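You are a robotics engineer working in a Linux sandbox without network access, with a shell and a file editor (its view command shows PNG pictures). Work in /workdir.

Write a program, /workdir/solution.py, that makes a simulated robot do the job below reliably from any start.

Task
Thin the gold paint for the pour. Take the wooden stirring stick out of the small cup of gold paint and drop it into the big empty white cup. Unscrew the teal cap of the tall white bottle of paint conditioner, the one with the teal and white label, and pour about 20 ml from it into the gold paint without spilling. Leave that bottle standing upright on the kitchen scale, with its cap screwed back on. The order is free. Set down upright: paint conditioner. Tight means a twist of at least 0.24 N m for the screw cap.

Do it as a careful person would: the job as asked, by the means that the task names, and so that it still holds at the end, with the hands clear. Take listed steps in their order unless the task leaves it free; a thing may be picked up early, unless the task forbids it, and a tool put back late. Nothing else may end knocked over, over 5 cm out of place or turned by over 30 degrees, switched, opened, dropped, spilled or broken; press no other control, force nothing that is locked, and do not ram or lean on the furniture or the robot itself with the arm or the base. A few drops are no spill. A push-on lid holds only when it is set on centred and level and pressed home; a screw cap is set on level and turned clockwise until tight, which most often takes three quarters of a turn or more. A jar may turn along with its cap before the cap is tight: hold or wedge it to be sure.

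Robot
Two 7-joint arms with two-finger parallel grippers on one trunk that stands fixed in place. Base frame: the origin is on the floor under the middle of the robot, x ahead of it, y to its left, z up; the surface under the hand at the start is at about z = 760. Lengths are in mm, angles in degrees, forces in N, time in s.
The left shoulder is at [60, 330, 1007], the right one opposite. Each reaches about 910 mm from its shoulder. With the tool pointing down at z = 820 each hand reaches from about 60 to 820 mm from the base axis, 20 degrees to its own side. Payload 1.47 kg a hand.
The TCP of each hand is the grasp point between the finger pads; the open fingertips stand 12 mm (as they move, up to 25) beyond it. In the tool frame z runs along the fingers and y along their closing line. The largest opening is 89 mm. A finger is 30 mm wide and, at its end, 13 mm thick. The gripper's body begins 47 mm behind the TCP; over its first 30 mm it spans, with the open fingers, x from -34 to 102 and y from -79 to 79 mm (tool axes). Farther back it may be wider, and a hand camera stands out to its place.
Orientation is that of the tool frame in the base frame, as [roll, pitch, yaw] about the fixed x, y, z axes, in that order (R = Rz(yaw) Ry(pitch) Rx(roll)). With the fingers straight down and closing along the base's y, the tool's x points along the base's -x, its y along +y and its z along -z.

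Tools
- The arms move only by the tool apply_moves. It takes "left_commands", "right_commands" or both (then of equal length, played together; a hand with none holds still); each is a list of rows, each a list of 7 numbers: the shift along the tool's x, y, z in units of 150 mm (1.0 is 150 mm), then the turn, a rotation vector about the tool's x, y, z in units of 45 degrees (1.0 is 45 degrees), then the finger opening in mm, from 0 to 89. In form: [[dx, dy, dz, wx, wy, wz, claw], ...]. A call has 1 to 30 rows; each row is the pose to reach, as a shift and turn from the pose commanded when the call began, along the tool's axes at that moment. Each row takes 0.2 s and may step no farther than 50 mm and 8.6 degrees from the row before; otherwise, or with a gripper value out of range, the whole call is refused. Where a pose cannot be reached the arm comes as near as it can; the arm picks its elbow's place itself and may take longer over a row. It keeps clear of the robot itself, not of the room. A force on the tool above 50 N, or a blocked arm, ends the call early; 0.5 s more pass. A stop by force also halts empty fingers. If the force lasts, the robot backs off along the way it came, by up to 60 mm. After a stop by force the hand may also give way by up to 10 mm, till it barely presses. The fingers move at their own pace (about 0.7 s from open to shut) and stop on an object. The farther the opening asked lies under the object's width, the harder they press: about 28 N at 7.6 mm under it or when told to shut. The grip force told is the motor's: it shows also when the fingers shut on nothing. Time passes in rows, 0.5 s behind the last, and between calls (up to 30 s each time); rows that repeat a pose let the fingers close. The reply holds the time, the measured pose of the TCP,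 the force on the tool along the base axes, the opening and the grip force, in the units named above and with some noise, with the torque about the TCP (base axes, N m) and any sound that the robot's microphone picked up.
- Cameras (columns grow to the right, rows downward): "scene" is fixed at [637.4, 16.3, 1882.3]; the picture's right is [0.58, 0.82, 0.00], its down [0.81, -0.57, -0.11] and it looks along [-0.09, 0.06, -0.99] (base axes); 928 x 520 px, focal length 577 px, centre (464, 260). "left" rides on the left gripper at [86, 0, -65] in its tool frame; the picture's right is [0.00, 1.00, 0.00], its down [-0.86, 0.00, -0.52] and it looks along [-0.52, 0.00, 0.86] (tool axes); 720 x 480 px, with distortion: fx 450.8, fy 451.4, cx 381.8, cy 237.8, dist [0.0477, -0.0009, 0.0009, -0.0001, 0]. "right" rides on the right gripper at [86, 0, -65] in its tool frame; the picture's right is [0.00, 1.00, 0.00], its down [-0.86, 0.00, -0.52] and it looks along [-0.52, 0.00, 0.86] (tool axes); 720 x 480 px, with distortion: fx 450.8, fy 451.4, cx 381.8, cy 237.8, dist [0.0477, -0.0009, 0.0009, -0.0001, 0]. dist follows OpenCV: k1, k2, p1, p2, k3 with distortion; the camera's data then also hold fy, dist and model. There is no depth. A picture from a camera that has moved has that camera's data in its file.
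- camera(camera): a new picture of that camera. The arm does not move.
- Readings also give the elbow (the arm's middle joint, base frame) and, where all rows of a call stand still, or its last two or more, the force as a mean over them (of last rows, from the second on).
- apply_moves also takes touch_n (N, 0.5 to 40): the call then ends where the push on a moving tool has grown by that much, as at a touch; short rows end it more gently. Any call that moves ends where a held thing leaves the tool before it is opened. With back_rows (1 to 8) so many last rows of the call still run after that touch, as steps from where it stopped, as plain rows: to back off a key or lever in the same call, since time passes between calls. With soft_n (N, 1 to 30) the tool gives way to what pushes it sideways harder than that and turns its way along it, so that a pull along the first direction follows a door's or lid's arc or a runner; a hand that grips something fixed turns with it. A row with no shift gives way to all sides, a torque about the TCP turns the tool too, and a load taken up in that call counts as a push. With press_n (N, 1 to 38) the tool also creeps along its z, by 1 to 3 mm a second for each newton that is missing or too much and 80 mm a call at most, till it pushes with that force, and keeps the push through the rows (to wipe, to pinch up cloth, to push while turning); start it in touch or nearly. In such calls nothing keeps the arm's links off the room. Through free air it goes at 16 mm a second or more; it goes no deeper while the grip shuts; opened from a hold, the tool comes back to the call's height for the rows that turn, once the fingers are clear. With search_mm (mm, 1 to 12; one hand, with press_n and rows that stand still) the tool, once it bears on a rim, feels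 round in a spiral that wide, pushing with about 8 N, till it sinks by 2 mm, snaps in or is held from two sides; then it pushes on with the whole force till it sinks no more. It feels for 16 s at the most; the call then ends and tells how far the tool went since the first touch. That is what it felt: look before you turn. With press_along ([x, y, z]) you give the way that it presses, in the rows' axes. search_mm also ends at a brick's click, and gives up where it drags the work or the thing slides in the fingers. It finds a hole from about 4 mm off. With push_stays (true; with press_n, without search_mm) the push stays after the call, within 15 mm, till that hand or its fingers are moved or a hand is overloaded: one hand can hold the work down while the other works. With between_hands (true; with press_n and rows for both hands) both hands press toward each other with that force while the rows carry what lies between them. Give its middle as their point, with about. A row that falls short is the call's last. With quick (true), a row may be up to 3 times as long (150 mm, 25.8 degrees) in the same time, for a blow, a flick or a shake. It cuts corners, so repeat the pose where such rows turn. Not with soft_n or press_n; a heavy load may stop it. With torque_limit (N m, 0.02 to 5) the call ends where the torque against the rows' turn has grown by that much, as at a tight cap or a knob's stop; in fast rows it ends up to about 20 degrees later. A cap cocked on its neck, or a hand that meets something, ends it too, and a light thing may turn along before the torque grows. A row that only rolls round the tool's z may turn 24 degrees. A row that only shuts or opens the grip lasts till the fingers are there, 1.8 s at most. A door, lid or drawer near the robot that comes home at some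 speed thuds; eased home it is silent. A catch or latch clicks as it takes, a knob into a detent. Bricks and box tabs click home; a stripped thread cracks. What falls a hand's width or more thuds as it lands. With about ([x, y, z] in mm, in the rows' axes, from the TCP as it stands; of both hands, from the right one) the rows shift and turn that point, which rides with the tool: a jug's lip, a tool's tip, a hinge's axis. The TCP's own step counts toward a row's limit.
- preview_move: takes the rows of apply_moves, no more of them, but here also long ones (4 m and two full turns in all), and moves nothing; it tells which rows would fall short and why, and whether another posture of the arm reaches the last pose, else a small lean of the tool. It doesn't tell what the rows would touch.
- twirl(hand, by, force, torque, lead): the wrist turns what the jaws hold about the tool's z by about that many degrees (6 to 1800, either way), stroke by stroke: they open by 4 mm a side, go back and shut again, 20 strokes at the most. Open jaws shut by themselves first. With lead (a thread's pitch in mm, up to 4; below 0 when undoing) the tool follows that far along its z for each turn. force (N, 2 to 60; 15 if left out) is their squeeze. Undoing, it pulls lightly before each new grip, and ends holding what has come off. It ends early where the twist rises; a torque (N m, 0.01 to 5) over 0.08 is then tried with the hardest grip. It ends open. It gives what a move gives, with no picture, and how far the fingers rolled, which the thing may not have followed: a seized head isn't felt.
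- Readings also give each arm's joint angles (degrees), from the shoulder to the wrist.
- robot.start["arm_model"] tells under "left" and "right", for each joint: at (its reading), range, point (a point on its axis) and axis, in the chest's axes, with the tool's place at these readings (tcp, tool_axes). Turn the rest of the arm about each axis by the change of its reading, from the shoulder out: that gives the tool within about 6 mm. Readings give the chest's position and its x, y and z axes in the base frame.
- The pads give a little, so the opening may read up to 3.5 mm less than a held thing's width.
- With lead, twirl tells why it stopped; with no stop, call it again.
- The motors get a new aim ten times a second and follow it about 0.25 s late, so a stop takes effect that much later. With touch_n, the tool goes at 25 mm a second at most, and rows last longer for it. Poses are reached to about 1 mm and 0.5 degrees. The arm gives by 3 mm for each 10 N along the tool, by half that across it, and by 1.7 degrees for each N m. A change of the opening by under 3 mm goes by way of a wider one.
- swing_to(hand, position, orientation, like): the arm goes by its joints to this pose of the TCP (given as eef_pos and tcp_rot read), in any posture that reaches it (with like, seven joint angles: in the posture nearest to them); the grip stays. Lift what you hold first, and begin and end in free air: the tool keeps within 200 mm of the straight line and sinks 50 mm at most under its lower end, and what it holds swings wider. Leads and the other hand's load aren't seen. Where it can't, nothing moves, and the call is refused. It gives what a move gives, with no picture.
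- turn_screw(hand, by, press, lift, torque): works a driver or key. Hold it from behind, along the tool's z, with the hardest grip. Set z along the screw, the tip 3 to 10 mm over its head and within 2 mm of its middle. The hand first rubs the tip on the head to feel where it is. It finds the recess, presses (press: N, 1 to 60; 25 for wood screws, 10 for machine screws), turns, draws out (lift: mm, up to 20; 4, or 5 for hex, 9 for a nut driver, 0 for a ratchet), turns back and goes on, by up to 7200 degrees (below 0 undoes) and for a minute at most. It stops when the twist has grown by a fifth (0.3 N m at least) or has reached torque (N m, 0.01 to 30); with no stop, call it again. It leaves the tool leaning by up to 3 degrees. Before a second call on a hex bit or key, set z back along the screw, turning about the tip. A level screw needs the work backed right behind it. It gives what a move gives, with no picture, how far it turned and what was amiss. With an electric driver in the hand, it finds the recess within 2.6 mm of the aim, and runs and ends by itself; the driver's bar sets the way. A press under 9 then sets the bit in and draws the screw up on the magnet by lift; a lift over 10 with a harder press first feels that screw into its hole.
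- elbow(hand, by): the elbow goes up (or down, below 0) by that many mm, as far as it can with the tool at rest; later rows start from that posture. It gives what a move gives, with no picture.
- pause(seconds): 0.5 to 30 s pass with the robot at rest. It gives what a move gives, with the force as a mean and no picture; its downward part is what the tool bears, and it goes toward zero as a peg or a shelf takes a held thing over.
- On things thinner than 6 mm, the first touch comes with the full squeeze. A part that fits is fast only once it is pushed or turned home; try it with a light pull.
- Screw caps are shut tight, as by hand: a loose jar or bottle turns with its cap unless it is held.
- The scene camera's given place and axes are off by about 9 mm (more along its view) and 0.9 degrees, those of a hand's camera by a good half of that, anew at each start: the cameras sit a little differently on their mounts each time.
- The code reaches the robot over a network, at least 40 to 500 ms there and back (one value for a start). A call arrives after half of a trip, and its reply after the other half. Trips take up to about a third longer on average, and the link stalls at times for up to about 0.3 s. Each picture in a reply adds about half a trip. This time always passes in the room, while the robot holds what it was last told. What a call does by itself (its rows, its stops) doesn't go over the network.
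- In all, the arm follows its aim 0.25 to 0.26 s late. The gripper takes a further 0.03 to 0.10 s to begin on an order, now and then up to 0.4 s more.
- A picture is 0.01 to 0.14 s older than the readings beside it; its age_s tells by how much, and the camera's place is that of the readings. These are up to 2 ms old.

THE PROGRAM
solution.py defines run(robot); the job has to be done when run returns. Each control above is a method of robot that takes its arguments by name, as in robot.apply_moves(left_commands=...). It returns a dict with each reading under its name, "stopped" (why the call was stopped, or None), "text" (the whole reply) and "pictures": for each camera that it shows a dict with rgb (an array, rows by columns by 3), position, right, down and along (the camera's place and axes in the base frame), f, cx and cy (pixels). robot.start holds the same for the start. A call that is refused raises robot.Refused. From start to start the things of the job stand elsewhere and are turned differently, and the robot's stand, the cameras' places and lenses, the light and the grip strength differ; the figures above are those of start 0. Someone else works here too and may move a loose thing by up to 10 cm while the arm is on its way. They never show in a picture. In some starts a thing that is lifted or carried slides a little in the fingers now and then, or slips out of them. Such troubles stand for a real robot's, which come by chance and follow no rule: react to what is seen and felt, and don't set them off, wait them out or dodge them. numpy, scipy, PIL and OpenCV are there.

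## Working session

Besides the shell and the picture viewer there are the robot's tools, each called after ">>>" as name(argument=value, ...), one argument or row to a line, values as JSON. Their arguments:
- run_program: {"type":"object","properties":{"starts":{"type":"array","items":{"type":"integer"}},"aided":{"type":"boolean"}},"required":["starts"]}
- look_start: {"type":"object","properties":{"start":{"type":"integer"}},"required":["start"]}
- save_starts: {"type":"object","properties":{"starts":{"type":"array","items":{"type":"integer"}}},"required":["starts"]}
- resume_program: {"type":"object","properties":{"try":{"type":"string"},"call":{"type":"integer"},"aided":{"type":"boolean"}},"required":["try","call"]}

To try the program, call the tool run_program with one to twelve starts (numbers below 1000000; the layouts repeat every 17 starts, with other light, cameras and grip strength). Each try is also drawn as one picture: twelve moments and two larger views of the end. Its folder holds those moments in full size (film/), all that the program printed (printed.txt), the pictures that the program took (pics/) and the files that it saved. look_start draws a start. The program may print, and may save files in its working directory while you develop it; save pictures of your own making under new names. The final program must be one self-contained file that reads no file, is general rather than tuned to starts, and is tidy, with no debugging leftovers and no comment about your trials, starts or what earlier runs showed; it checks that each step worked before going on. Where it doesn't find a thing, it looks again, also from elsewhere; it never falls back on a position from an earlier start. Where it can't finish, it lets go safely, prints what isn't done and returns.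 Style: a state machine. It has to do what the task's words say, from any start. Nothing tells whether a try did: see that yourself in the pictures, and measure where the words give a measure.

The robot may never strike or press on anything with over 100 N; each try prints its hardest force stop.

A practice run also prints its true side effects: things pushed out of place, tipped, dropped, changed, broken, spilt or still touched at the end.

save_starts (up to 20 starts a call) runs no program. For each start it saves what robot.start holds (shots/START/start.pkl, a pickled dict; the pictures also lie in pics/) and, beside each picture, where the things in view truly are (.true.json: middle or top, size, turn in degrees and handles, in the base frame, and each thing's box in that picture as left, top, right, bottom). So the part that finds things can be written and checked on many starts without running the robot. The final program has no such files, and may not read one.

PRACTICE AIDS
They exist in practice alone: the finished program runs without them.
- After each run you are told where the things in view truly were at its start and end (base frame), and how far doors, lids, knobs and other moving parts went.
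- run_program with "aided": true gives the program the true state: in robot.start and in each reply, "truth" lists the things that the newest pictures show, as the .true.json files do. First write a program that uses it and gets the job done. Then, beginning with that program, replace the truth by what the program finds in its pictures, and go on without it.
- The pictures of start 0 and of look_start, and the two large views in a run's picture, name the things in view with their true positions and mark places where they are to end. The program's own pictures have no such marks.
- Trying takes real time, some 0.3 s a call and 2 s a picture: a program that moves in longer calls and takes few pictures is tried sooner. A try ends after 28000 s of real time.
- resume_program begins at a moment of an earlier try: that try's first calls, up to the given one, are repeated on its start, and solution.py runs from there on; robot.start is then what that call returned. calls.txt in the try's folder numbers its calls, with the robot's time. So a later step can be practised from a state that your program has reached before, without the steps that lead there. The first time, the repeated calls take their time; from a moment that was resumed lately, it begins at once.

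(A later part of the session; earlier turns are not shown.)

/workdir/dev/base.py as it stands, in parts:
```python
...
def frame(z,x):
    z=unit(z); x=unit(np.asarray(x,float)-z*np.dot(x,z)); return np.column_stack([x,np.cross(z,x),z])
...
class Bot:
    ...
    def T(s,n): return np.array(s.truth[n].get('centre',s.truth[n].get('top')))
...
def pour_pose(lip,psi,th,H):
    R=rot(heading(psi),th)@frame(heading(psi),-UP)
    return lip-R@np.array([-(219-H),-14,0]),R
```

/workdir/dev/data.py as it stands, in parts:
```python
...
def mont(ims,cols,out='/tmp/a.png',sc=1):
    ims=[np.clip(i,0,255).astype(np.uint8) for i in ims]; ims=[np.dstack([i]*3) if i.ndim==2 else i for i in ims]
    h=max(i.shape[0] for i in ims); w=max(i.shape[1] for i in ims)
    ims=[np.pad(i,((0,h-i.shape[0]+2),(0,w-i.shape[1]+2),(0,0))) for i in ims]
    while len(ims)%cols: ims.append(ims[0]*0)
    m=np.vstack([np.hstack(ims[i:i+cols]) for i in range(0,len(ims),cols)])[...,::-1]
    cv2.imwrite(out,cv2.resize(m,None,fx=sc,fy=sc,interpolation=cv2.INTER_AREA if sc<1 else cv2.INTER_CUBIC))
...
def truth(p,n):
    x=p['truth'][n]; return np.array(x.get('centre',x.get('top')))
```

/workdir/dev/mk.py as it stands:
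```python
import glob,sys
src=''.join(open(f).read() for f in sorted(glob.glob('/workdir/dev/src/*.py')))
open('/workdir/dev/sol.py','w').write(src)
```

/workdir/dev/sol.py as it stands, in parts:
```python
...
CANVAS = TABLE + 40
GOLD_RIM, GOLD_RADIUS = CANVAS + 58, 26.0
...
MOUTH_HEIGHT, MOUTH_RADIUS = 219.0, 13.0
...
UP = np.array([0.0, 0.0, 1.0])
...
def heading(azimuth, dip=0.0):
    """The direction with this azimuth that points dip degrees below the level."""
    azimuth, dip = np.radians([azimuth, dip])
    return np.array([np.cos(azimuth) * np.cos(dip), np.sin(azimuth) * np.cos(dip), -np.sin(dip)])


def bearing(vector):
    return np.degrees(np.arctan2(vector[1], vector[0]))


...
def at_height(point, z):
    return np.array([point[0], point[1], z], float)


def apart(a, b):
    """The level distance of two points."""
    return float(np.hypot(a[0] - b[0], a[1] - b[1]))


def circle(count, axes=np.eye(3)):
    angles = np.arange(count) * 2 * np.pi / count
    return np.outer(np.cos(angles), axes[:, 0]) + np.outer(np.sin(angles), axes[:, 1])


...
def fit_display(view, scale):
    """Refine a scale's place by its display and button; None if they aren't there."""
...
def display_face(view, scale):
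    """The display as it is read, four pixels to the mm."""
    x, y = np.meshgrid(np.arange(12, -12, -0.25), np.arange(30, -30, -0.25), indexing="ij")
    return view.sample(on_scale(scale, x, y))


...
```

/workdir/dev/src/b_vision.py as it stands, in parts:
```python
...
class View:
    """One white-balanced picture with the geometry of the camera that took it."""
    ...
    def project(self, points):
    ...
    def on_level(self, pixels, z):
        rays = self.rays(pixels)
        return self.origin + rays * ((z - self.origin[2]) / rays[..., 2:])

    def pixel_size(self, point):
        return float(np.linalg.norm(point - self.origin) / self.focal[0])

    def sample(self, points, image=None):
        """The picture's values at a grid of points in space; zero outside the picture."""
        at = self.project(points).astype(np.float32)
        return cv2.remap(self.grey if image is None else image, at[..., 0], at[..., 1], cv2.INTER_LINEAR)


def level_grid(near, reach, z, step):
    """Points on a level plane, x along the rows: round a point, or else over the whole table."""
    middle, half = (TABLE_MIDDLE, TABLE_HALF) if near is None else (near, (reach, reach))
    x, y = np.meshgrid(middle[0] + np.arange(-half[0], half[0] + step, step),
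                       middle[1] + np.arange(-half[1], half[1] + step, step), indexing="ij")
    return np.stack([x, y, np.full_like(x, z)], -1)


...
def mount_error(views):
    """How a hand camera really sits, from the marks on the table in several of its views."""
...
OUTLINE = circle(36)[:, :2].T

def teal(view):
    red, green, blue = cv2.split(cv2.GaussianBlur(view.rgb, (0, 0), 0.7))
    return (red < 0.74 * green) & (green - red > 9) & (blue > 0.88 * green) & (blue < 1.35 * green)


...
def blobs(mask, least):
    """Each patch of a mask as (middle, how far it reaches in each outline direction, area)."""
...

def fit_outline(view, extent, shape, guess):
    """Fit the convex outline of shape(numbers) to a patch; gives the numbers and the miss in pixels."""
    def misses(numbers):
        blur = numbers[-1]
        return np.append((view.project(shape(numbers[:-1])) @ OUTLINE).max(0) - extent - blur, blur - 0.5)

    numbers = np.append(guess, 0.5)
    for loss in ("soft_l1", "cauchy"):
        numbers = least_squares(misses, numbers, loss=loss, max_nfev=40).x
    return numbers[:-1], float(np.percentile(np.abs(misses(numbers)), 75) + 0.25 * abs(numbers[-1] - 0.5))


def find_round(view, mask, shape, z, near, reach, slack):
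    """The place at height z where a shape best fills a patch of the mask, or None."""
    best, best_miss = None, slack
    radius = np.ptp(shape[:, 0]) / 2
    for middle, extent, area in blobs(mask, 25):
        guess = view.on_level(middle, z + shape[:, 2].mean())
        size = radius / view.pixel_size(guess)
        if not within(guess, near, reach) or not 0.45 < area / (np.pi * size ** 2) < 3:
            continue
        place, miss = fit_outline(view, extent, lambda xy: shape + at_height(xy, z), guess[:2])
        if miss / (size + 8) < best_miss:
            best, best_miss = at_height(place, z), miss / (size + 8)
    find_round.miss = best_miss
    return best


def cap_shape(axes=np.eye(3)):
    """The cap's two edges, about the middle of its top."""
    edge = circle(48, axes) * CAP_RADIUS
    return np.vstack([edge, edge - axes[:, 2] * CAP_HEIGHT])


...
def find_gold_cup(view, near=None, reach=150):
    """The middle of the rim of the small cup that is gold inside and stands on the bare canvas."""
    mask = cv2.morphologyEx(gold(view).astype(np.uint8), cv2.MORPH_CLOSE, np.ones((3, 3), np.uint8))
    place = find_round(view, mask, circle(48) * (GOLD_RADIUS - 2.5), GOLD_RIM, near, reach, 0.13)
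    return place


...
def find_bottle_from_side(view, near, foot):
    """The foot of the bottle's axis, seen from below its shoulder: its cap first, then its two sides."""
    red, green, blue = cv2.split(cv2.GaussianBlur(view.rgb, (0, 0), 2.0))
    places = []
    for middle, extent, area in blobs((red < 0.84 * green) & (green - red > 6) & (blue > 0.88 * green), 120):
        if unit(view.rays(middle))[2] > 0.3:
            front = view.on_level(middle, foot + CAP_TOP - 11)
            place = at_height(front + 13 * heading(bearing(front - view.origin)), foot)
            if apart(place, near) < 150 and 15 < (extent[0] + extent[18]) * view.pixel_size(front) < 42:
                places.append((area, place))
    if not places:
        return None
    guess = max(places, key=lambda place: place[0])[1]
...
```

```bash
cd /workdir/dev; python3 - <<'E'
s=open('src/b_vision.py').read()
a=s.index('def fit_outline'); b=s.index('def find_round')
s=s[:a]+'''def fit_outline(patches, shape, guess, prior=lambda numbers: []):
    """Fit the convex outline of shape(numbers) to (view, extent) patches: the numbers, the miss in pixels."""
    def misses(numbers):
        points, blur = shape(numbers[:-1]), numbers[-1]
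        gaps = [(view.project(points) @ OUTLINE).max(0) - extent - blur for view, extent in patches]
        return np.concatenate(gaps + [prior(numbers), [blur - 0.5]])

    numbers = np.append(guess, 0.5)
    for loss in ("soft_l1", "cauchy"):
        numbers = least_squares(misses, numbers, loss=loss, max_nfev=40).x
    return numbers[:-1], float(np.percentile(np.abs(misses(numbers)), 75) + 0.25 * abs(numbers[-1] - 0.5))


'''+s[b:]
s=s.replace("fit_outline(view, extent, lambda xy","fit_outline([(view, extent)], lambda xy")
s+='''

def wood(view, around):
    """Bare wood: warmer than the white things round a point, paler than the paint."""
    white = np.median(view.sample(level_grid(around, 70, around[2], 4), view.rgb).reshape(-1, 3), axis=0)
    red, green, blue = cv2.split(cv2.GaussianBlur(view.rgb / np.maximum(white, 1), (0, 0), 0.8))
    mask = (blue < 0.89 * red) & (blue > 0.63 * red) & (green < red) & (green > 0.85 * red) & (red > 0.45)
    size = int(np.clip(3.0 / view.pixel_size(around), 2, 9))
    return cv2.morphologyEx(mask.astype(np.uint8), cv2.MORPH_OPEN,
                            cv2.getStructuringElement(cv2.MORPH_ELLIPSE, (size | 1, size | 1)))


def stick_shape(numbers):
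    """The bare part of the stick: its top, the azimuth that it leans to, its slope and its length."""
    along, across = heading(numbers[3], -numbers[4]), heading(numbers[3] + 90)
    plate = [(0, 0), (0.5, 2), (0.5, -2), (2, 4), (2, -4), (5, 5), (5, -5), (numbers[5], 5), (numbers[5], -5)]
    face = np.array([numbers[:3] - along * down + across * side for down, side in plate])
    return np.vstack([face + np.cross(along, across), face - np.cross(along, across)])


def find_stick(views, cup):
    """The top of the stick that leans in the gold cup, and the direction up along it; or None."""
    patches, leans = [], []
    for view in views:
        near = [(area, extent, view.on_level(middle, cup[2] + 20)) for middle, extent, area in blobs(wood(view, cup), 120)]
        near = [patch for patch in near if apart(patch[2], cup) < 60]
        if not near:
            return None
        _, extent, middle = max(near, key=lambda patch: patch[0])
        patches.append((view, extent))
        leans.append(middle - cup)
    lean = bearing(np.mean(leans, axis=0))

    def rests_on_rim(numbers):
        along = heading(numbers[3], -numbers[4])
        contact = numbers[:3] - along * (numbers[2] - cup[2]) / along[2]
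        return [apart(contact, cup) - (GOLD_RADIUS - 2), (numbers[4] - 56) / 4]

    guess = np.append(cup + 48 * heading(lean) + 41 * UP, [lean, 56, 55])
    numbers, miss = fit_outline(patches, stick_shape, guess, rests_on_rim)
    find_stick.d = numbers, miss
    return (numbers[:3], heading(numbers[3], -numbers[4])) if miss < 3 else None
'''
open('src/b_vision.py','w').write(s)
E
cat > t9.py <<'E'
import mk; from data import *; import sol; from sol import *
ims=[]
for k in(3,11,14):
    ps=[pk(f) for f in sorted(glob.glob(f'../runs/008_start{k}/*_gold.pkl'))]; vs=[View(p,MOUNTS[k,'right'][:6]) for p in ps]
    G=truth(ps[0],'gold paint cup'); cup=np.mean([find_gold_cup(v,G) for v in vs],0); st=ps[0]['truth']['gold stirring stick']
    top=np.array(st['centre'])+57*heading(st['yaw'],-st['tilt'])
    for V in(vs,vs[:1],vs[1:]):
        find_stick(V,cup); n,m=find_stick.d; print(k,n[:3]-top,n[3:],round(m,2))
    vs.append(View(pk(f'../runs/008_start{k}/11_held.pkl'),MOUNTS[k,'right'][:6]))
    for v in vs:
        az=bearing(cup-v.origin)+np.arange(-100,100,1.); zs=np.arange(862,805,-0.25)
        P=at_height(cup,0)+np.stack([np.cos(np.radians(az)),np.sin(np.radians(az)),0*az],-1)*(18+(zs[:,None,None]-800)/58*7.5)+zs[:,None,None]*UP
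        im=v.sample(P,v.rgb); im[8::40,::3]=255; ims.append(im)
for f in sorted(glob.glob('../runs/007_start0/pics/*_right.png'))[:11]:
    v=View(png(f),np.array([0,0,-7,0,0,0.])); cup=find_gold_cup(v,np.array([874,80,858.])); print(f[-13:],cup,find_round.miss)
    if cup is not None: last=cup
    cup=last
    az=bearing(cup-v.origin)+np.arange(-100,100,1.)
    P=at_height(cup,0)+np.stack([np.cos(np.radians(az)),np.sin(np.radians(az)),0*az],-1)*(18+(zs[:,None,None]-800)/58*7.5)+zs[:,None,None]*UP
    im=v.sample(P,v.rgb); im[8::40,::3]=255; ims.append(im)
mont(ims,7,sc=1.1)
E
python3 t9.py
```

```text
3 [ 0.3  1.1 -0.5] [-144.7   56.4   49.5] 0.5
3 [ 1.4  0.6 -5.7] [-144.6   56.1   50.7] 0.51
3 [ 1.   2.7 -8.4] [-145.5   55.1   46.8] 0.5
11 [ 0.4  1.4 -0.1] [-145.1   55.9   48.2] 0.38
11 [ 1.8  0.6 -5.5] [-145.8   56.5   50.6] 0.51
11 [ 1.8  3.2 -8.8] [-145.2   55.7   48.4] 0.46
14 [0.5 1.2 1.8] [-144.1   56.6   47.4] 1.06
14 [ 1.5  0.  -5.3] [-144.    56.2   50.2] 0.34
14 [ 1.5  3.7 -8.8] [-144.8   55.8   48.1] 0.51
095_right.png [872.1  81.2 858. ] 0.05026204861786009
097_right.png [872.   80.1 858. ] 0.055962502458272716
099_right.png [871.9  80.1 858. ] 0.05880539316911242
102_right.png [871.9  80.2 858. ] 0.062081962334588875
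104_right.png [871.9  80.1 858. ] 0.06079449749766317
106_right.png None 0.13
108_right.png None 0.13
110_right.png None 0.13
112_right.png None 0.13
115_right.png [872.   80.4 858. ] 0.06980463836724438
117_right.png [872.4  81.  858. ] 0.06974183488554332
```

View /tmp/a.png

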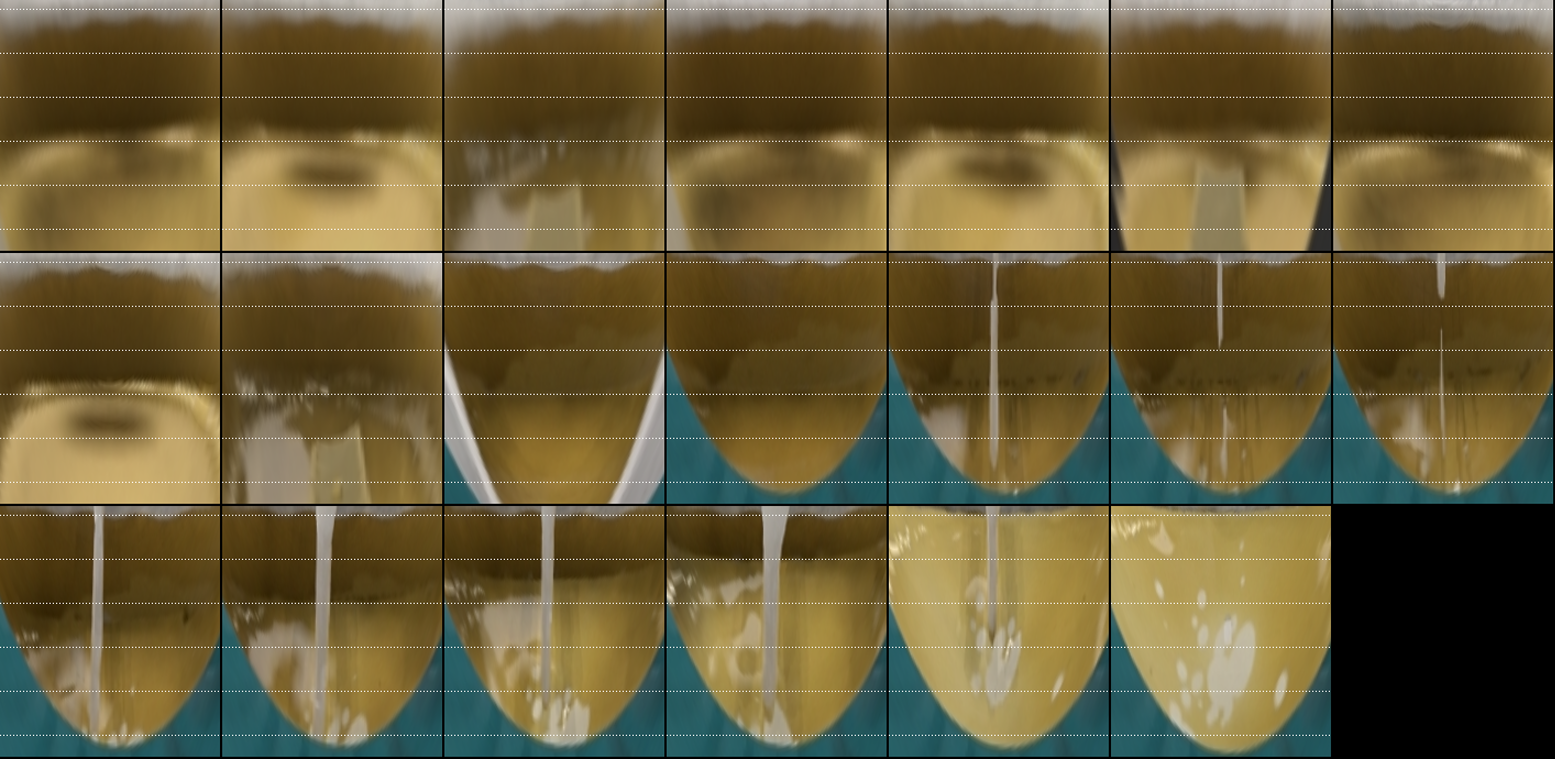

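```bash
cd /workdir/dev; cat >> src/b_vision.py <<'E'


def gold_wall_radius(z):
    return GOLD_RADIUS - 0.5 - 0.13 * (GOLD_RIM - z)


def gold_volume(low, high):
    """The ml between two levels in the gold cup."""
    return np.pi * gold_wall_radius((low + high) / 2) ** 2 * (high - low) / 1000


def far_wall(view, cup):
    """The inside of the gold cup's far wall, unrolled: heights from the top down, and colours."""
    heights = np.arange(GOLD_RIM - 3, CANVAS + 18, -0.25)
    ways = np.array([heading(bearing(cup - view.origin) + side) for side in np.arange(-70, 70.1)])
    wall = at_height(cup, 0) + ways * gold_wall_radius(heights)[:, None, None] + heights[:, None, None] * UP
    return heights, view.sample(wall, view.rgb)


def paint_level(view, cup):
    """The height at which the dark wall ends and the lighter paint begins."""
    heights, colours = far_wall(view, cup)
    light = np.log(cv2.GaussianBlur(colours[..., 0] + colours[..., 1], (0, 0), 2) + 10)
    rise = np.clip(light[10:] - light[:-10], -0.1, 0.3)
    rise = cv2.GaussianBlur(rise.mean(1), (0, 0), 2).ravel()
    paint_level.d = heights[5:-5], rise
    return float(heights[5 + np.argmax(rise)])


def stream_width(view, cup):
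    """How many mm of the far wall's top the white stream hides."""
    _, colours = far_wall(view, cup)
    blue = colours[8:28, :, 2]
    wall = np.median(blue, axis=1, keepdims=True)
    cover = np.clip((blue - wall - 12) / 100, 0, 1)
    return float(cover.sum(1).mean() * np.radians(GOLD_RADIUS))


def find_mouth(view, near, axis, ways, reach):
    """The middle of the bottle's open mouth, sought from near along two ways: a dark hole in a light lip."""
    ring = circle(48, frame(axis, np.cross(axis, view.origin - near)))
    image = cv2.GaussianBlur(view.grey, (0, 0), 0.7)
    for half, step in ((reach, 0.8), (1.0, 0.2)):
        a, b = np.meshgrid(*[np.arange(-half, half + step / 2, step)] * 2)
        places = near + np.outer(a, ways[0]) + np.outer(b, ways[1])
        lip, hole, deep = (view.sample(places[:, None] + ring * (MOUTH_RADIUS + d), image) for d in (0.6, -1.0, -3.0))
        score = (np.tanh((lip - hole) / 25) + np.tanh((lip - deep) / 40)).mean(1) / 2
        near = places[np.argmax(score)]
    find_mouth.s = score.max()
    return near if score.max() > 0.4 else None


def find_held_cap(view, position, axes):
    """The cap between the fingers: the middle of its top and its axis, in the tool's axes; or None."""
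    def cap_axes(numbers):
        return Rotation.from_rotvec([0, numbers[3], 0], degrees=True).as_matrix() @ frame(-UP, np.array([1.0, 0, 0]))

    def shape(numbers):
        return position + (numbers[:3] + cap_shape(cap_axes(numbers))) @ axes.T

    patches = [patch for patch in blobs(teal(view), 4000) if np.linalg.norm(patch[0] - view.project(position)) < 110]
    if not patches:
        return None
    extent = max(patches, key=lambda patch: patch[2])[1]
    numbers, miss = fit_outline([(view, extent)], shape, np.array([0, 0, -3.0, 0]), lambda numbers: [numbers[3] / 4])
    find_held_cap.d = numbers, miss
    return (numbers[:3], cap_axes(numbers)[:, 2]) if miss < 5 else None
E
cat > t9.py <<'E'
import mk; from data import *; import sol; from sol import *
import warnings; warnings.filterwarnings('ignore')
for k in(3,11,14):
    for f in sorted(glob.glob(f'../runs/008_start{k}/*_gold.pkl')+glob.glob(f'../runs/008_start{k}/*_held.pkl')):
        p=pk(f); v=View(p,MOUNTS[k,'right'][:6]); G=truth(p,'gold paint cup'); cup=find_gold_cup(v,G); cup=G+[0,0,29] if cup is None else cup
        print(f[-20:],paint_level(v,cup),paint_level.d[1].max().round(2),round(stream_width(v,cup),2))
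import base
ths=[82,82,83,83.5,84,84.5,85,85.5,86,86,78]; ims=[]
for f,th in zip(sorted(glob.glob('../runs/007_start0/pics/*_right.png'))[:11],ths):
    v=View(png(f),np.array([0,0,-7,0,0,0.])); cup=np.array([872,80.1,858]); L=paint_level(v,cup)
    p,R=base.pour_pose(np.array([874,79,893.])+heading(85)*5,-5,th,125.2); m=p-R[:,0]*(219-125.2)
    r=find_mouth(v,m,-R[:,0],(R[:,0],R[:,2]),20)
    print(f[-13:],L,paint_level.d[1].max().round(2),round(gold_volume(831,L),1),round(stream_width(v,cup),2),None if r is None else R.T@(r-m),round(find_mouth.s,2))
    im=v.rgb.copy()
    if r is not None:
        for q in v.project(r+13*circle(24,frame(R[:,0],R[:,1]))): im[int(round(q[1])),int(round(q[0]))]=[255,0,0]
    ims.append(im[90:240,300:450])
for f in('28_mouth','30_mouth'):
    p=pk(f'../runs/008_start14/{f}.pkl'); v=View(p,MOUNTS[14,'right'][:6]); B=truth(p,'paint conditioner bottle'); r=find_mouth(v,at_height(B,997)+[5,-6,0],UP,np.eye(3),15); print(f,B,r,find_mouth.s)
    im=v.rgb.copy()
    for q in v.project(r+13*circle(24)): im[int(round(q[1])),int(round(q[0]))]=[255,0,0]
    ims.append(im[190:340,300:450])
for f in('27_off','28_mouth','29_digits','30_mouth','31_mouth','32_seated'):
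    p=pk(f'../runs/008_start14/{f}.pkl'); v=View(p,MOUNTS[14,'right'][:6]); L=p['last']
    P=np.array(L['right_eef_pos']); R=Rotation.from_euler('xyz',L['right_tcp_rot'],degrees=True).as_matrix()
    find_held_cap(v,P,R); print(f,find_held_cap.d,R.T@(truth(p,'screw cap')+[0,0,9]-P))
mont(ims,5,sc=2)
E
python3 t9.py
```

```text
8_start3/08_gold.pkl 832.25 0.3 0.0
8_start3/09_gold.pkl 832.5 0.3 0.01
8_start3/11_held.pkl 832.0 0.13 0.02
_start11/08_gold.pkl 832.0 0.3 0.0
_start11/09_gold.pkl 832.25 0.3 0.01
_start11/11_held.pkl 831.5 0.27 0.12
_start14/08_gold.pkl 831.5 0.3 0.0
_start14/09_gold.pkl 831.75 0.3 0.0
_start14/11_held.pkl 820.25 0.12 0.01
095_right.png 827.75 0.12 -4.8 0.0 [15.   0.   1.8] 0.51
097_right.png 827.75 0.16 -4.8 0.0 [14.   0.   1.4] 0.5
099_right.png 827.5 0.14 -5.2 2.35 [11.6  0.   6.4] 0.46
102_right.png 829.5 0.17 -2.3 2.07 [10.6  0.   7.2] 0.51
104_right.png 830.75 0.17 -0.4 0.4 [11.2  0.   8. ] 0.48
106_right.png 833.0 0.16 3.1 4.06 [-21.  -0. -20.] 0.6
108_right.png 840.0 0.22 14.4 6.08 [-21.    0.  -20.2] 0.55
110_right.png 845.5 0.25 24.0 4.92 [12.   0.   6.4] 0.48
112_right.png 850.0 0.25 32.2 6.97 [11. -0.  6.] 0.51
115_right.png 846.0 0.02 24.9 2.07 [11.2 -0.   6.8] 0.44
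117_right.png 837.25 0.03 9.8 0.34 [12.4 -0.   6.8] 0.49
28_mouth [537.  19. 887.] [536.8  20.6 997. ] 0.90501755
30_mouth [537.  19. 887.] [537.2  19.6 997. ] 0.95198894
27_off (array([-0.95,  1.64,  3.35,  0.69]), 0.39177285730926387) [-0.42 -0.14  2.3 ]
28_mouth (array([-1.05,  0.44,  1.52,  2.19]), 0.6043614811279786) [ 0.28 -0.65  1.  ]
29_digits (array([-1.03,  1.25,  2.33,  2.66]), 0.8585774604883085) [0.7  0.09 2.3 ]
30_mouth (array([-1.85, -0.08,  4.02,  4.82]), 3.313035086320016) [-0.43 -0.1   2.4 ]
31_mouth (array([ 19.03,   0.54, -14.31,   7.03]), 7.069437725918467) [ 0.27 -0.17  2.3 ]
32_seated (array([ 19.37,   0.6 , -14.59,   6.53]), 6.941011219434326) [-0.43  0.04  2.4 ]
```

View /tmp/a.png

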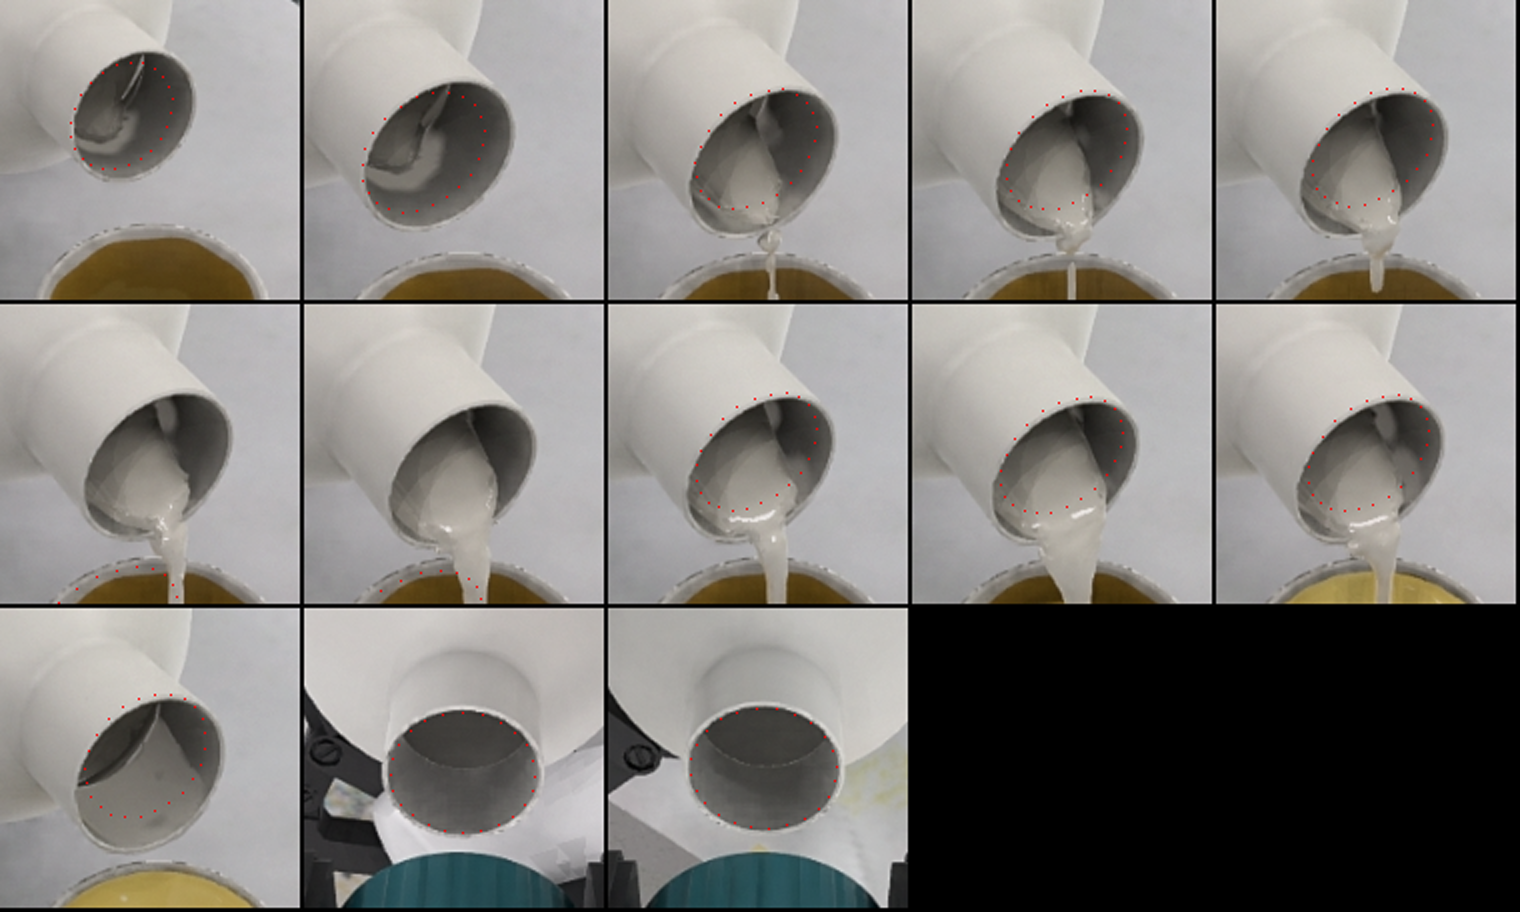

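```bash
cd /workdir/dev; cat > t9.py <<'E'
import mk; from data import *; import sol; from sol import *
import warnings; warnings.filterwarnings('ignore')
import base
ims=[]
for f in sorted(glob.glob('../runs/007_start0/pics/*_right.png'))[:2]:
    v=View(png(f),np.array([0,0,-7,0,0,0.]))
    p,R=base.pour_pose(np.array([874,79,893.])+heading(85)*5,-5,82,125.2); m=p-R[:,0]*(219-125.2); print(p,m,v.origin,v.project(m))
    for dy in range(-10,31,5):
        r=find_mouth(v,m+R[:,1]*dy,-R[:,0],(R[:,0],R[:,2]),14); print(dy,None if r is None else R.T@(r-m),round(find_mouth.s,2))
for f in('27_off','29_digits','30_mouth','31_mouth','32_seated'):
    p=pk(f'../runs/008_start14/{f}.pkl'); v=View(p,MOUNTS[14,'right'][:6]); ims+=[v.rgb[280:,270:480],teal(v)[280:,270:480]*255.]; print(v.rgb[420,380],v.rgb[340,380])
mont(ims,6)
E
python3 t9.py; grep -n "" ../runs/006_start0/printed.txt | cut -c1-170 | tail -22
```

```text
[882.7  178.46 893.81] [874.61  85.92 906.86] [ 792.12  -37.77 1035.77] [373.4  165.05]
-10 None 0.16
-5 [15.  -5.   6.4] 0.42
0 [15.   0.   1.8] 0.51
5 [ 7.8  5.  -0.8] 0.58
10 [ 0.4 10.  -3.2] 0.72
15 [-9.  15.  -6.4] 0.95
20 [-15.   20.   -9.2] 0.96
25 None 0.24
30 None 0.21
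[882.7  178.46 893.81] [874.61  85.92 906.86] [ 815.92   -3.09 1029.45] [374.77 189.11]
-10 [-14.  -10.  -13.2] 0.41
-5 [14.8 -5.   8.6] 0.43
0 [14.   0.   1.4] 0.5
5 [ 8.6  5.  -0. ] 0.57
10 [ 2.4 10.  -2. ] 0.67
15 [-5.4 15.  -4.2] 0.93
20 [-10.8  20.   -6.2] 0.97
25 [-15.   25.   -7.8] 0.75
30 None 0.19
[40.36 64.97 70.15] [34.46 76.79 81.85]
[51.44 77.87 84.56] [43.04 84.1  90.82]
[68.48 86.8  91.2 ] [38.58 80.05 86.45]
[73.83 89.59 94.51] [41.35 82.69 88.67]
[76.2  93.48 97.51] [39.63 79.25 86.46]
1:r t 103.1 [538.6, 20.6, 1063.9] err [0.6 0.8 0.4] [-0.2   0.04  0.3 ] F [0.1, 0.4, 0.5] None T [-0.02, 0.02, -0.02] op 35.1 28.2 q [  8  30  43  67 -21  90 -23]
2:r t 104.3 [538.3, 20.2, 1064.1] err [0.3 0.4 0.6] [-0.1   0.01  0.4 ] F [0.2, 0.2, 0.4] None T [-0.02, 0.0, 0.0] op 35.1 28.0 q [ 14  28  34  67 -16  89 -26]
3:r t 110.0 [363.9, -83.7, 935.4] err [ 0.02  2.16 -0.31] [ 0.02  0.37 -0.09] F [-0.1, 0.0, -1.0] [0.05, 0.11, 0.05] T [0.01, 0.02, 0.02] op 35.1 27.7 q [  17  -33   22  
4:l t 119.8 [884.3, 178.9, 949.4] err [ 1.67 -1.72  0.1 ] [ 0.24  0.18 -0.1 ] F [-0.2, 0.4, -5.4] None T [-0.01, 0.01, 0.02] op 82.5 26.7 q [-30  83  76  73 176  37 -71]
5:l t 125.1 [884.8, 179.4, 882.6] err [ 2.34  0.65 11.72] [ 0.12 -0.94 -0.03] F [-0.7, 1.0, 7.2] None T [0.21, -0.06, -0.06] op 82.5 28.4 q [ -20   73   50   71  174   42
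6:r t 130.1 [814.4, -7.5, 927.2] err [ 2.22 -1.22 -1.91] [ 0.35  0.15 -0.35] F [0.7, 0.0, -0.4] None T [-0.02, -0.05, 0.05] op 35.1 28.5 q [   9   53   15   68   91   29 
7:70.0 t 132.2 [882.2, 178.2, 876.1] err [-0.33 -1.27  1.99] [ 0.6  -0.05  0.  ] F [-0.1, 0.6, -1.1] None T [0.28, -0.07, 0.04] op 82.5 27.6 q [ -19   72   49   72  175  
8:72.0 t 134.1 [881.9, 177.9, 876.3] err [-0.68 -2.17 -1.06] [-0.27  0.31 -0.09] F [-0.2, 0.6, -7.2] None T [-0.27, 0.01, 0.05] op 82.5 28.1 q [ -19   72   48   72  176  
9:74.0 t 136.1 [882.1, 179.1, 880.5] err [-0.52 -1.45 -0.13] [-0.29  0.12 -0.13] F [0.4, -0.3, -6.5] None T [-0.29, 0.03, 0.03] op 82.5 27.5 q [ -20   72   49   72  175  
10:76.0 t 137.9 [883.1, 181.8, 884.6] err [0.45 0.87 0.68] [-0.1   0.01 -0.1 ] F [0.0, 0.8, -5.9] None T [-0.3, 0.05, -0.02] op 82.5 27.5 q [ -20   72   50   72  175   41
11:78.0 t 139.6 [882.6, 181.0, 887.0] err [-0.08 -0.18 -0.21] [-0.19  0.12 -0.12] F [-0.9, -0.7, -6.7] None T [-0.29, 0.04, -0.01] op 82.5 28.2 q [ -21   72   51   72  17
12:80.0 t 141.4 [881.9, 181.7, 890.3] err [-0.79  0.37 -0.22] [-0.19  0.12 -0.12] F [1.1, -0.1, -6.8] None T [-0.24, 0.04, -0.03] op 82.5 27.5 q [ -22   72   52   73  175
13:82.0 t 143.3 [881.7, 180.9, 894.1] err [-0.99 -0.46  0.28] [0.01 0.1  0.09] F [-0.3, 0.3, -6.4] None T [-0.27, 0.03, 0.01] op 82.5 27.3 q [ -22   72   53   73  176   4
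```

View /tmp/a.png

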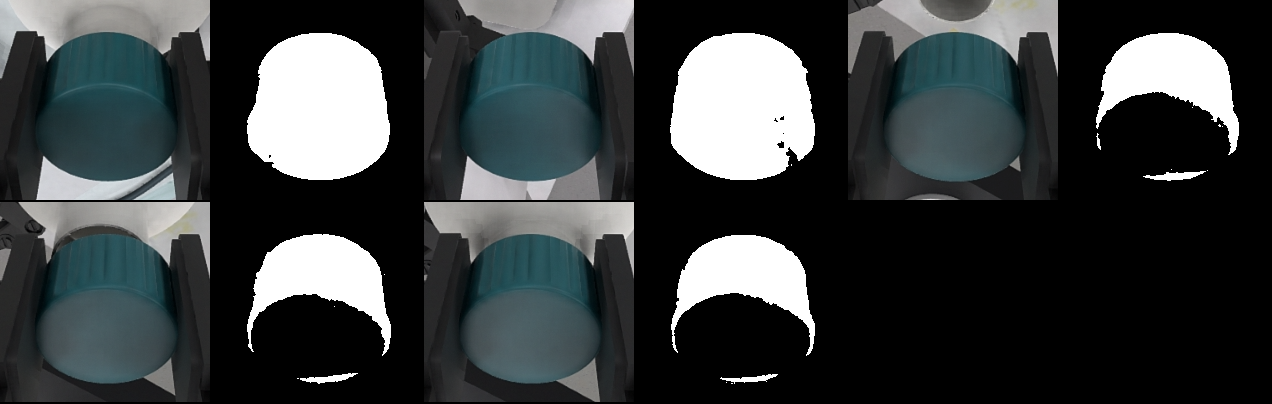

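```bash
cd /workdir/dev; python3 - <<'E'
s=open('src/b_vision.py').read()
s=s.replace('''def teal(view):
    red, green, blue = cv2.split(cv2.GaussianBlur(view.rgb, (0, 0), 0.7))
    return (red < 0.74 * green) & (green - red > 9) & (blue > 0.88 * green) & (blue < 1.35 * green)''','''def teal(view, glare=False):
    """Teal pixels; with glare, also the paler ones that a shiny cap shows from close by."""
    red, green, blue = cv2.split(cv2.GaussianBlur(view.rgb, (0, 0), 1.5 if glare else 0.7))
    strong = (red < (0.87 if glare else 0.74) * green) & (green - red > 8)
    return strong & (green < 160) & (blue > 0.88 * green) & (blue < 1.35 * green)''')
s=s.replace("blobs(teal(view), 4000)","blobs(teal(view, glare=True), 4000)")
s=s.replace('''    red, green, blue = cv2.split(cv2.GaussianBlur(view.rgb, (0, 0), 2.0))
    places = []
    for middle, extent, area in blobs((red < 0.84 * green) & (green - red > 6) & (blue > 0.88 * green), 120):''','''    places = []
    for middle, extent, area in blobs(teal(view, glare=True), 120):''')
open('src/b_vision.py','w').write(s)
E
cat > t9.py <<'E'
import mk; from data import *; import sol; from sol import *
import warnings; warnings.filterwarnings('ignore')
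import base
fs=sorted(glob.glob('../runs/00[2-5]_start0/pics/*_right.png'))
vs=[View(png(f)) for f in fs]; sel=[(f,v) for f,v in zip(fs,vs) if v.origin[2]>1000 and v.origin[0]<640 and v.axes[2,2]<-0.7]
u=[]
for f,v in sel:
    if all(np.linalg.norm(v.origin-w.origin)>25 for _,w in u): u.append((f,v))
print([f[8:] for f,_ in u]); M=mount_error([v for _,v in u[:6]]); print(M)
for f in sorted(glob.glob('../runs/007_start0/pics/*_right.png'))[:2]:
    v=View(png(f),M); print(find_gold_cup(v,np.array([874,80,858.])),find_round.miss)
    p,R=base.pour_pose(np.array([874,79,893.])+heading(85)*5,-5,82,125.2); m=p-R[:,0]*(219-125.2)
    for dy in range(-5,21,5):
        r=find_mouth(v,m+R[:,1]*dy,-R[:,0],(R[:,0],R[:,2]),14); print(dy,None if r is None else R.T@(r-m),round(find_mouth.s,2))
for f in('27_off','28_mouth','29_digits','30_mouth','31_mouth','32_seated'):
    p=pk(f'../runs/008_start14/{f}.pkl'); v=View(p,MOUNTS[14,'right'][:6]); L=p['last']
    P=np.array(L['right_eef_pos']); R=Rotation.from_euler('xyz',L['right_tcp_rot'],degrees=True).as_matrix()
    find_held_cap(v,P,R); print(f,find_held_cap.d,R.T@(truth(p,'screw cap')+[0,0,9]-P))
for k in(3,11,14):
  for f in sorted(glob.glob(f'../runs/008_start{k}/*_side*0.pkl')):
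    p=pk(f); v=View(p,MOUNTS[k,'left'][:6]); B=truth(p,'paint conditioner bottle'); r=find_bottle_from_side(v,B,760)
    e,g,a,b=find_bottle_from_side.d; u=heading(bearing(B-v.origin)); M=np.array([u,np.cross(UP,u)])
    print(f[-22:],M@(g-B),None if r is None else M@(r-B),round(a,2),round(b,2))
E
python3 t9.py
```

```text
['002_start0/pics/000_right.png', '003_start0/pics/021_right.png', '003_start0/pics/026_right.png', '003_start0/pics/028_right.png', '003_start0/pics/034_right.png', '004_start0/pics/021_right.png', '004_start0/pics/024_right.png', '004_start0/pics/047_right.png', '004_start0/pics/056_right.png', '004_start0/pics/058_right.png', '004_start0/pics/060_right.png']
[-2.34  3.22  8.13  0.74  0.5   0.06]
[871.9   81.38 858.  ] 0.02772380722971286
-5 [14.2 -5.   1.6] 0.52
0 [ 9.  -0.   0.2] 0.73
5 [-0.6  5.  -3.2] 0.96
10 [-7.6 10.  -6.6] 0.97
15 [-15.  15. -10.] 0.85
20 None 0.22
[871.99  81.21 858.  ] 0.03623013225098249
-5 [15.  -5.   2.2] 0.61
0 [ 9.  -0.   0.2] 0.7
5 [ 1.   5.  -2.4] 0.96
10 [-4.2 10.  -4.6] 0.97
15 [-10.4  15.   -7.6] 0.81
20 [-14.4  20.   -9.6] 0.65
27_off (array([-0.16,  1.64,  2.75,  0.4 ]), 0.48042825105928455) [-0.42 -0.14  2.3 ]
28_mouth (array([-0.11,  0.47,  0.73,  2.  ]), 0.9469005550644068) [ 0.28 -0.65  1.  ]
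29_digits (array([0.31, 1.35, 1.  , 3.41]), 1.1303050937689842) [0.7  0.09 2.3 ]
30_mouth (array([ 0.42, -0.05,  2.01, -0.97]), 0.7157060590532657) [-0.43 -0.1   2.4 ]
31_mouth (array([ 0.54,  0.03,  2.27, -1.21]), 0.9095778522728206) [ 0.27 -0.17  2.3 ]
32_seated (array([ 0.58,  0.06,  2.06, -0.4 ]), 0.7727427342210194) [-0.43  0.04  2.4 ]
_start3/16_side140.pkl [2.66 1.05] [ 1.41 -0.21] 1.5 1.43
8_start3/17_side70.pkl [-0.87  1.35] [-0.11  0.3 ] 1.58 2.01
start11/16_side140.pkl [ 3.17 -0.39] [-0.08 -0.2 ] 1.86 1.62
_start11/17_side70.pkl [-0.12  1.07] [ 0.14 -0.03] 2.11 1.94
start14/16_side140.pkl [3.42 0.45] [ 1.92 -0.19] 1.47 2.15
_start14/17_side70.pkl [0.03 0.48] [-0.47 -0.08] 1.95 1.88
```

```bash
cd /workdir/dev; cat > t10.py <<'E'
import mk; from data import *; import sol; from sol import *
labs='0 110 324 482 818 1062 628 625 0 150 405 560 884 913 628 629 0 153 378 757 923 1077 628 624'.split(); faces=[]
for k in(3,11,14):
    for f in sorted(glob.glob(f'../runs/008_start{k}/*_digits.pkl')+glob.glob(f'../runs/008_start{k}/*_scale.pkl')):
        p=pk(f); v=View(p,MOUNTS[k,'right'][:6]); P=truth(p,'kitchen scale pan'); S=fit_display(v,np.array([P[0]-102,P[1]+2,1.])); faces.append(display_face(v,S))
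pickle.dump(list(zip(labs,faces)),open('faces.pkl','wb'))
acc={d:[] for d in '0123456789'}
for l,F in zip(labs,faces):
    if len(l)!=3: continue
    bg=np.percentile(F[6:90,6:234],80); ink=np.clip((bg-F)/(bg-np.percentile(F,2)),0,1)
    g=ink[20:88,168:232]; cy=(g.sum(1)@np.arange(68))/g.sum(); cx=(g.sum(0)@np.arange(64))/g.sum(); print(l,round(cx,1),round(cy,1),end='; ')
    for i,d in enumerate(l):
        acc[d].append(cv2.getRectSubPix(ink,(44,64),(39.5+44.3*i+(cx-32),40.5+(cy-33))))
T={d:cv2.resize(np.mean(a,0),(11,16),interpolation=cv2.INTER_AREA) for d,a in acc.items()}
print()
art='\n'.join('|'.join(''.join(' .+#'[int(np.clip(x*3.6+0.25,0,3))] for x in T[d][r]) for d in '0123456789')+'|' for r in range(16))
print(art); open('digits.txt','w').write(art)
E
python3 t10.py
```

```text
110 30.0 32.8; 324 29.9 32.8; 482 29.8 32.8; 818 29.8 33.1; 628 30.1 32.8; 625 29.7 32.9; 150 31.0 33.0; 405 31.0 32.9; 560 31.0 32.9; 884 30.9 33.0; 913 30.9 33.0; 628 30.8 33.0; 629 30.9 33.2; 153 30.5 33.2; 378 30.1 33.1; 757 30.5 32.9; 923 30.5 32.9; 628 30.2 33.2; 624 30.6 32.9; 
    ...    |     ..    |    ....   |    ...    |       ..  |  ........ |     ...   |  .......  |    ....   |     ..    |
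   ++##+.  |   .+##.   |  .+####+. |  .+####+. |     .+#+. | .+######+.|   .+###+  | +########+|  .+####+. |  .+###+.  |
  +##+###. |  .####+   | .+######+ | .#######+ |     +###+ | .###+++++.|  +######+ | +########+| .###++##+.| .###+###. |
 .##+..+#+.| .+#+##+   | +##+..+##.| +##...+##.|    .####. | .##.      | .##+..+#+.|       .##.| +##.  +##.| +##. .+#+.|
 .##.  .##.| .+..##+   | .++   .##.| .+.   .##.|   .+#+##+ | .##.      | +#+.   .. |       +#+ | +##.  .##.|.+#+   .##.|
 +#+.  .##+|    .##+   |       +##.|       +##.|   +#+.##. | .##.....  | +#+. ..   |      .##. | .##.  +##.|.+#+   .##+|
 +#+   .##+|    .##+   |      .##+.|    ..+##+ |  .#+..##. | .#######. |.+#+++#++. |     .##+  | .+#+++##+ |.+#+.  .##+|
 +#+   .+#+|    .##+   |     .+##. |    +###+  | .+#. .##. | .###++###.|.####+###+ |     +##.  |  .#####+. | +##+..+##+|
 +#+   .+#+|    .##+   |    .###.  |    .+###+ | +#+  .##. | .+..  .##+|.###. .+##.|    .##+   | .+#+.++#+.| .+#######+|
.+#+   .##+|    .##+   |   .##+.   |       +##.|.##....##+.|       .+#+|.+#+   .##.|    +##.   | +#+.  .##+|  .++++.##+|
.+#+.  .##.|    .##+   |  .##+.    |  .    .##+|.#########+|        +#+|.+#+   .##+|    ##+    |.+#+   .+#+|       .##.|
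 .##.  .##.|    .+#+   | .##+.     |.+#+   .##+|.++++++###+| .++   .##+| +#+.  .##.|   .##+    |.+#+   .##+| ...   +##.|
 .+#+..+#+ |  ...##+...| +##+......| +##+..+##.|      .##+ | +##+..+##.| .##+..+##.|   +##.    | +##. .+##.| .##+..##+ |
  .#####+. | .+#######+|.+########+| .+######+ |      .+#. | .+######+ |  +######. |   +##.    | .+##++##+.| .+#####+. |
   .++++.  | .++++++++.| +++++++++.|  .+++++.  |       ++. |  ..++++.  |   .++++.  |   .++     |  .+++++.  |  .+++++.  |
           |           |           |           |           |           |           |           |           |           |
```

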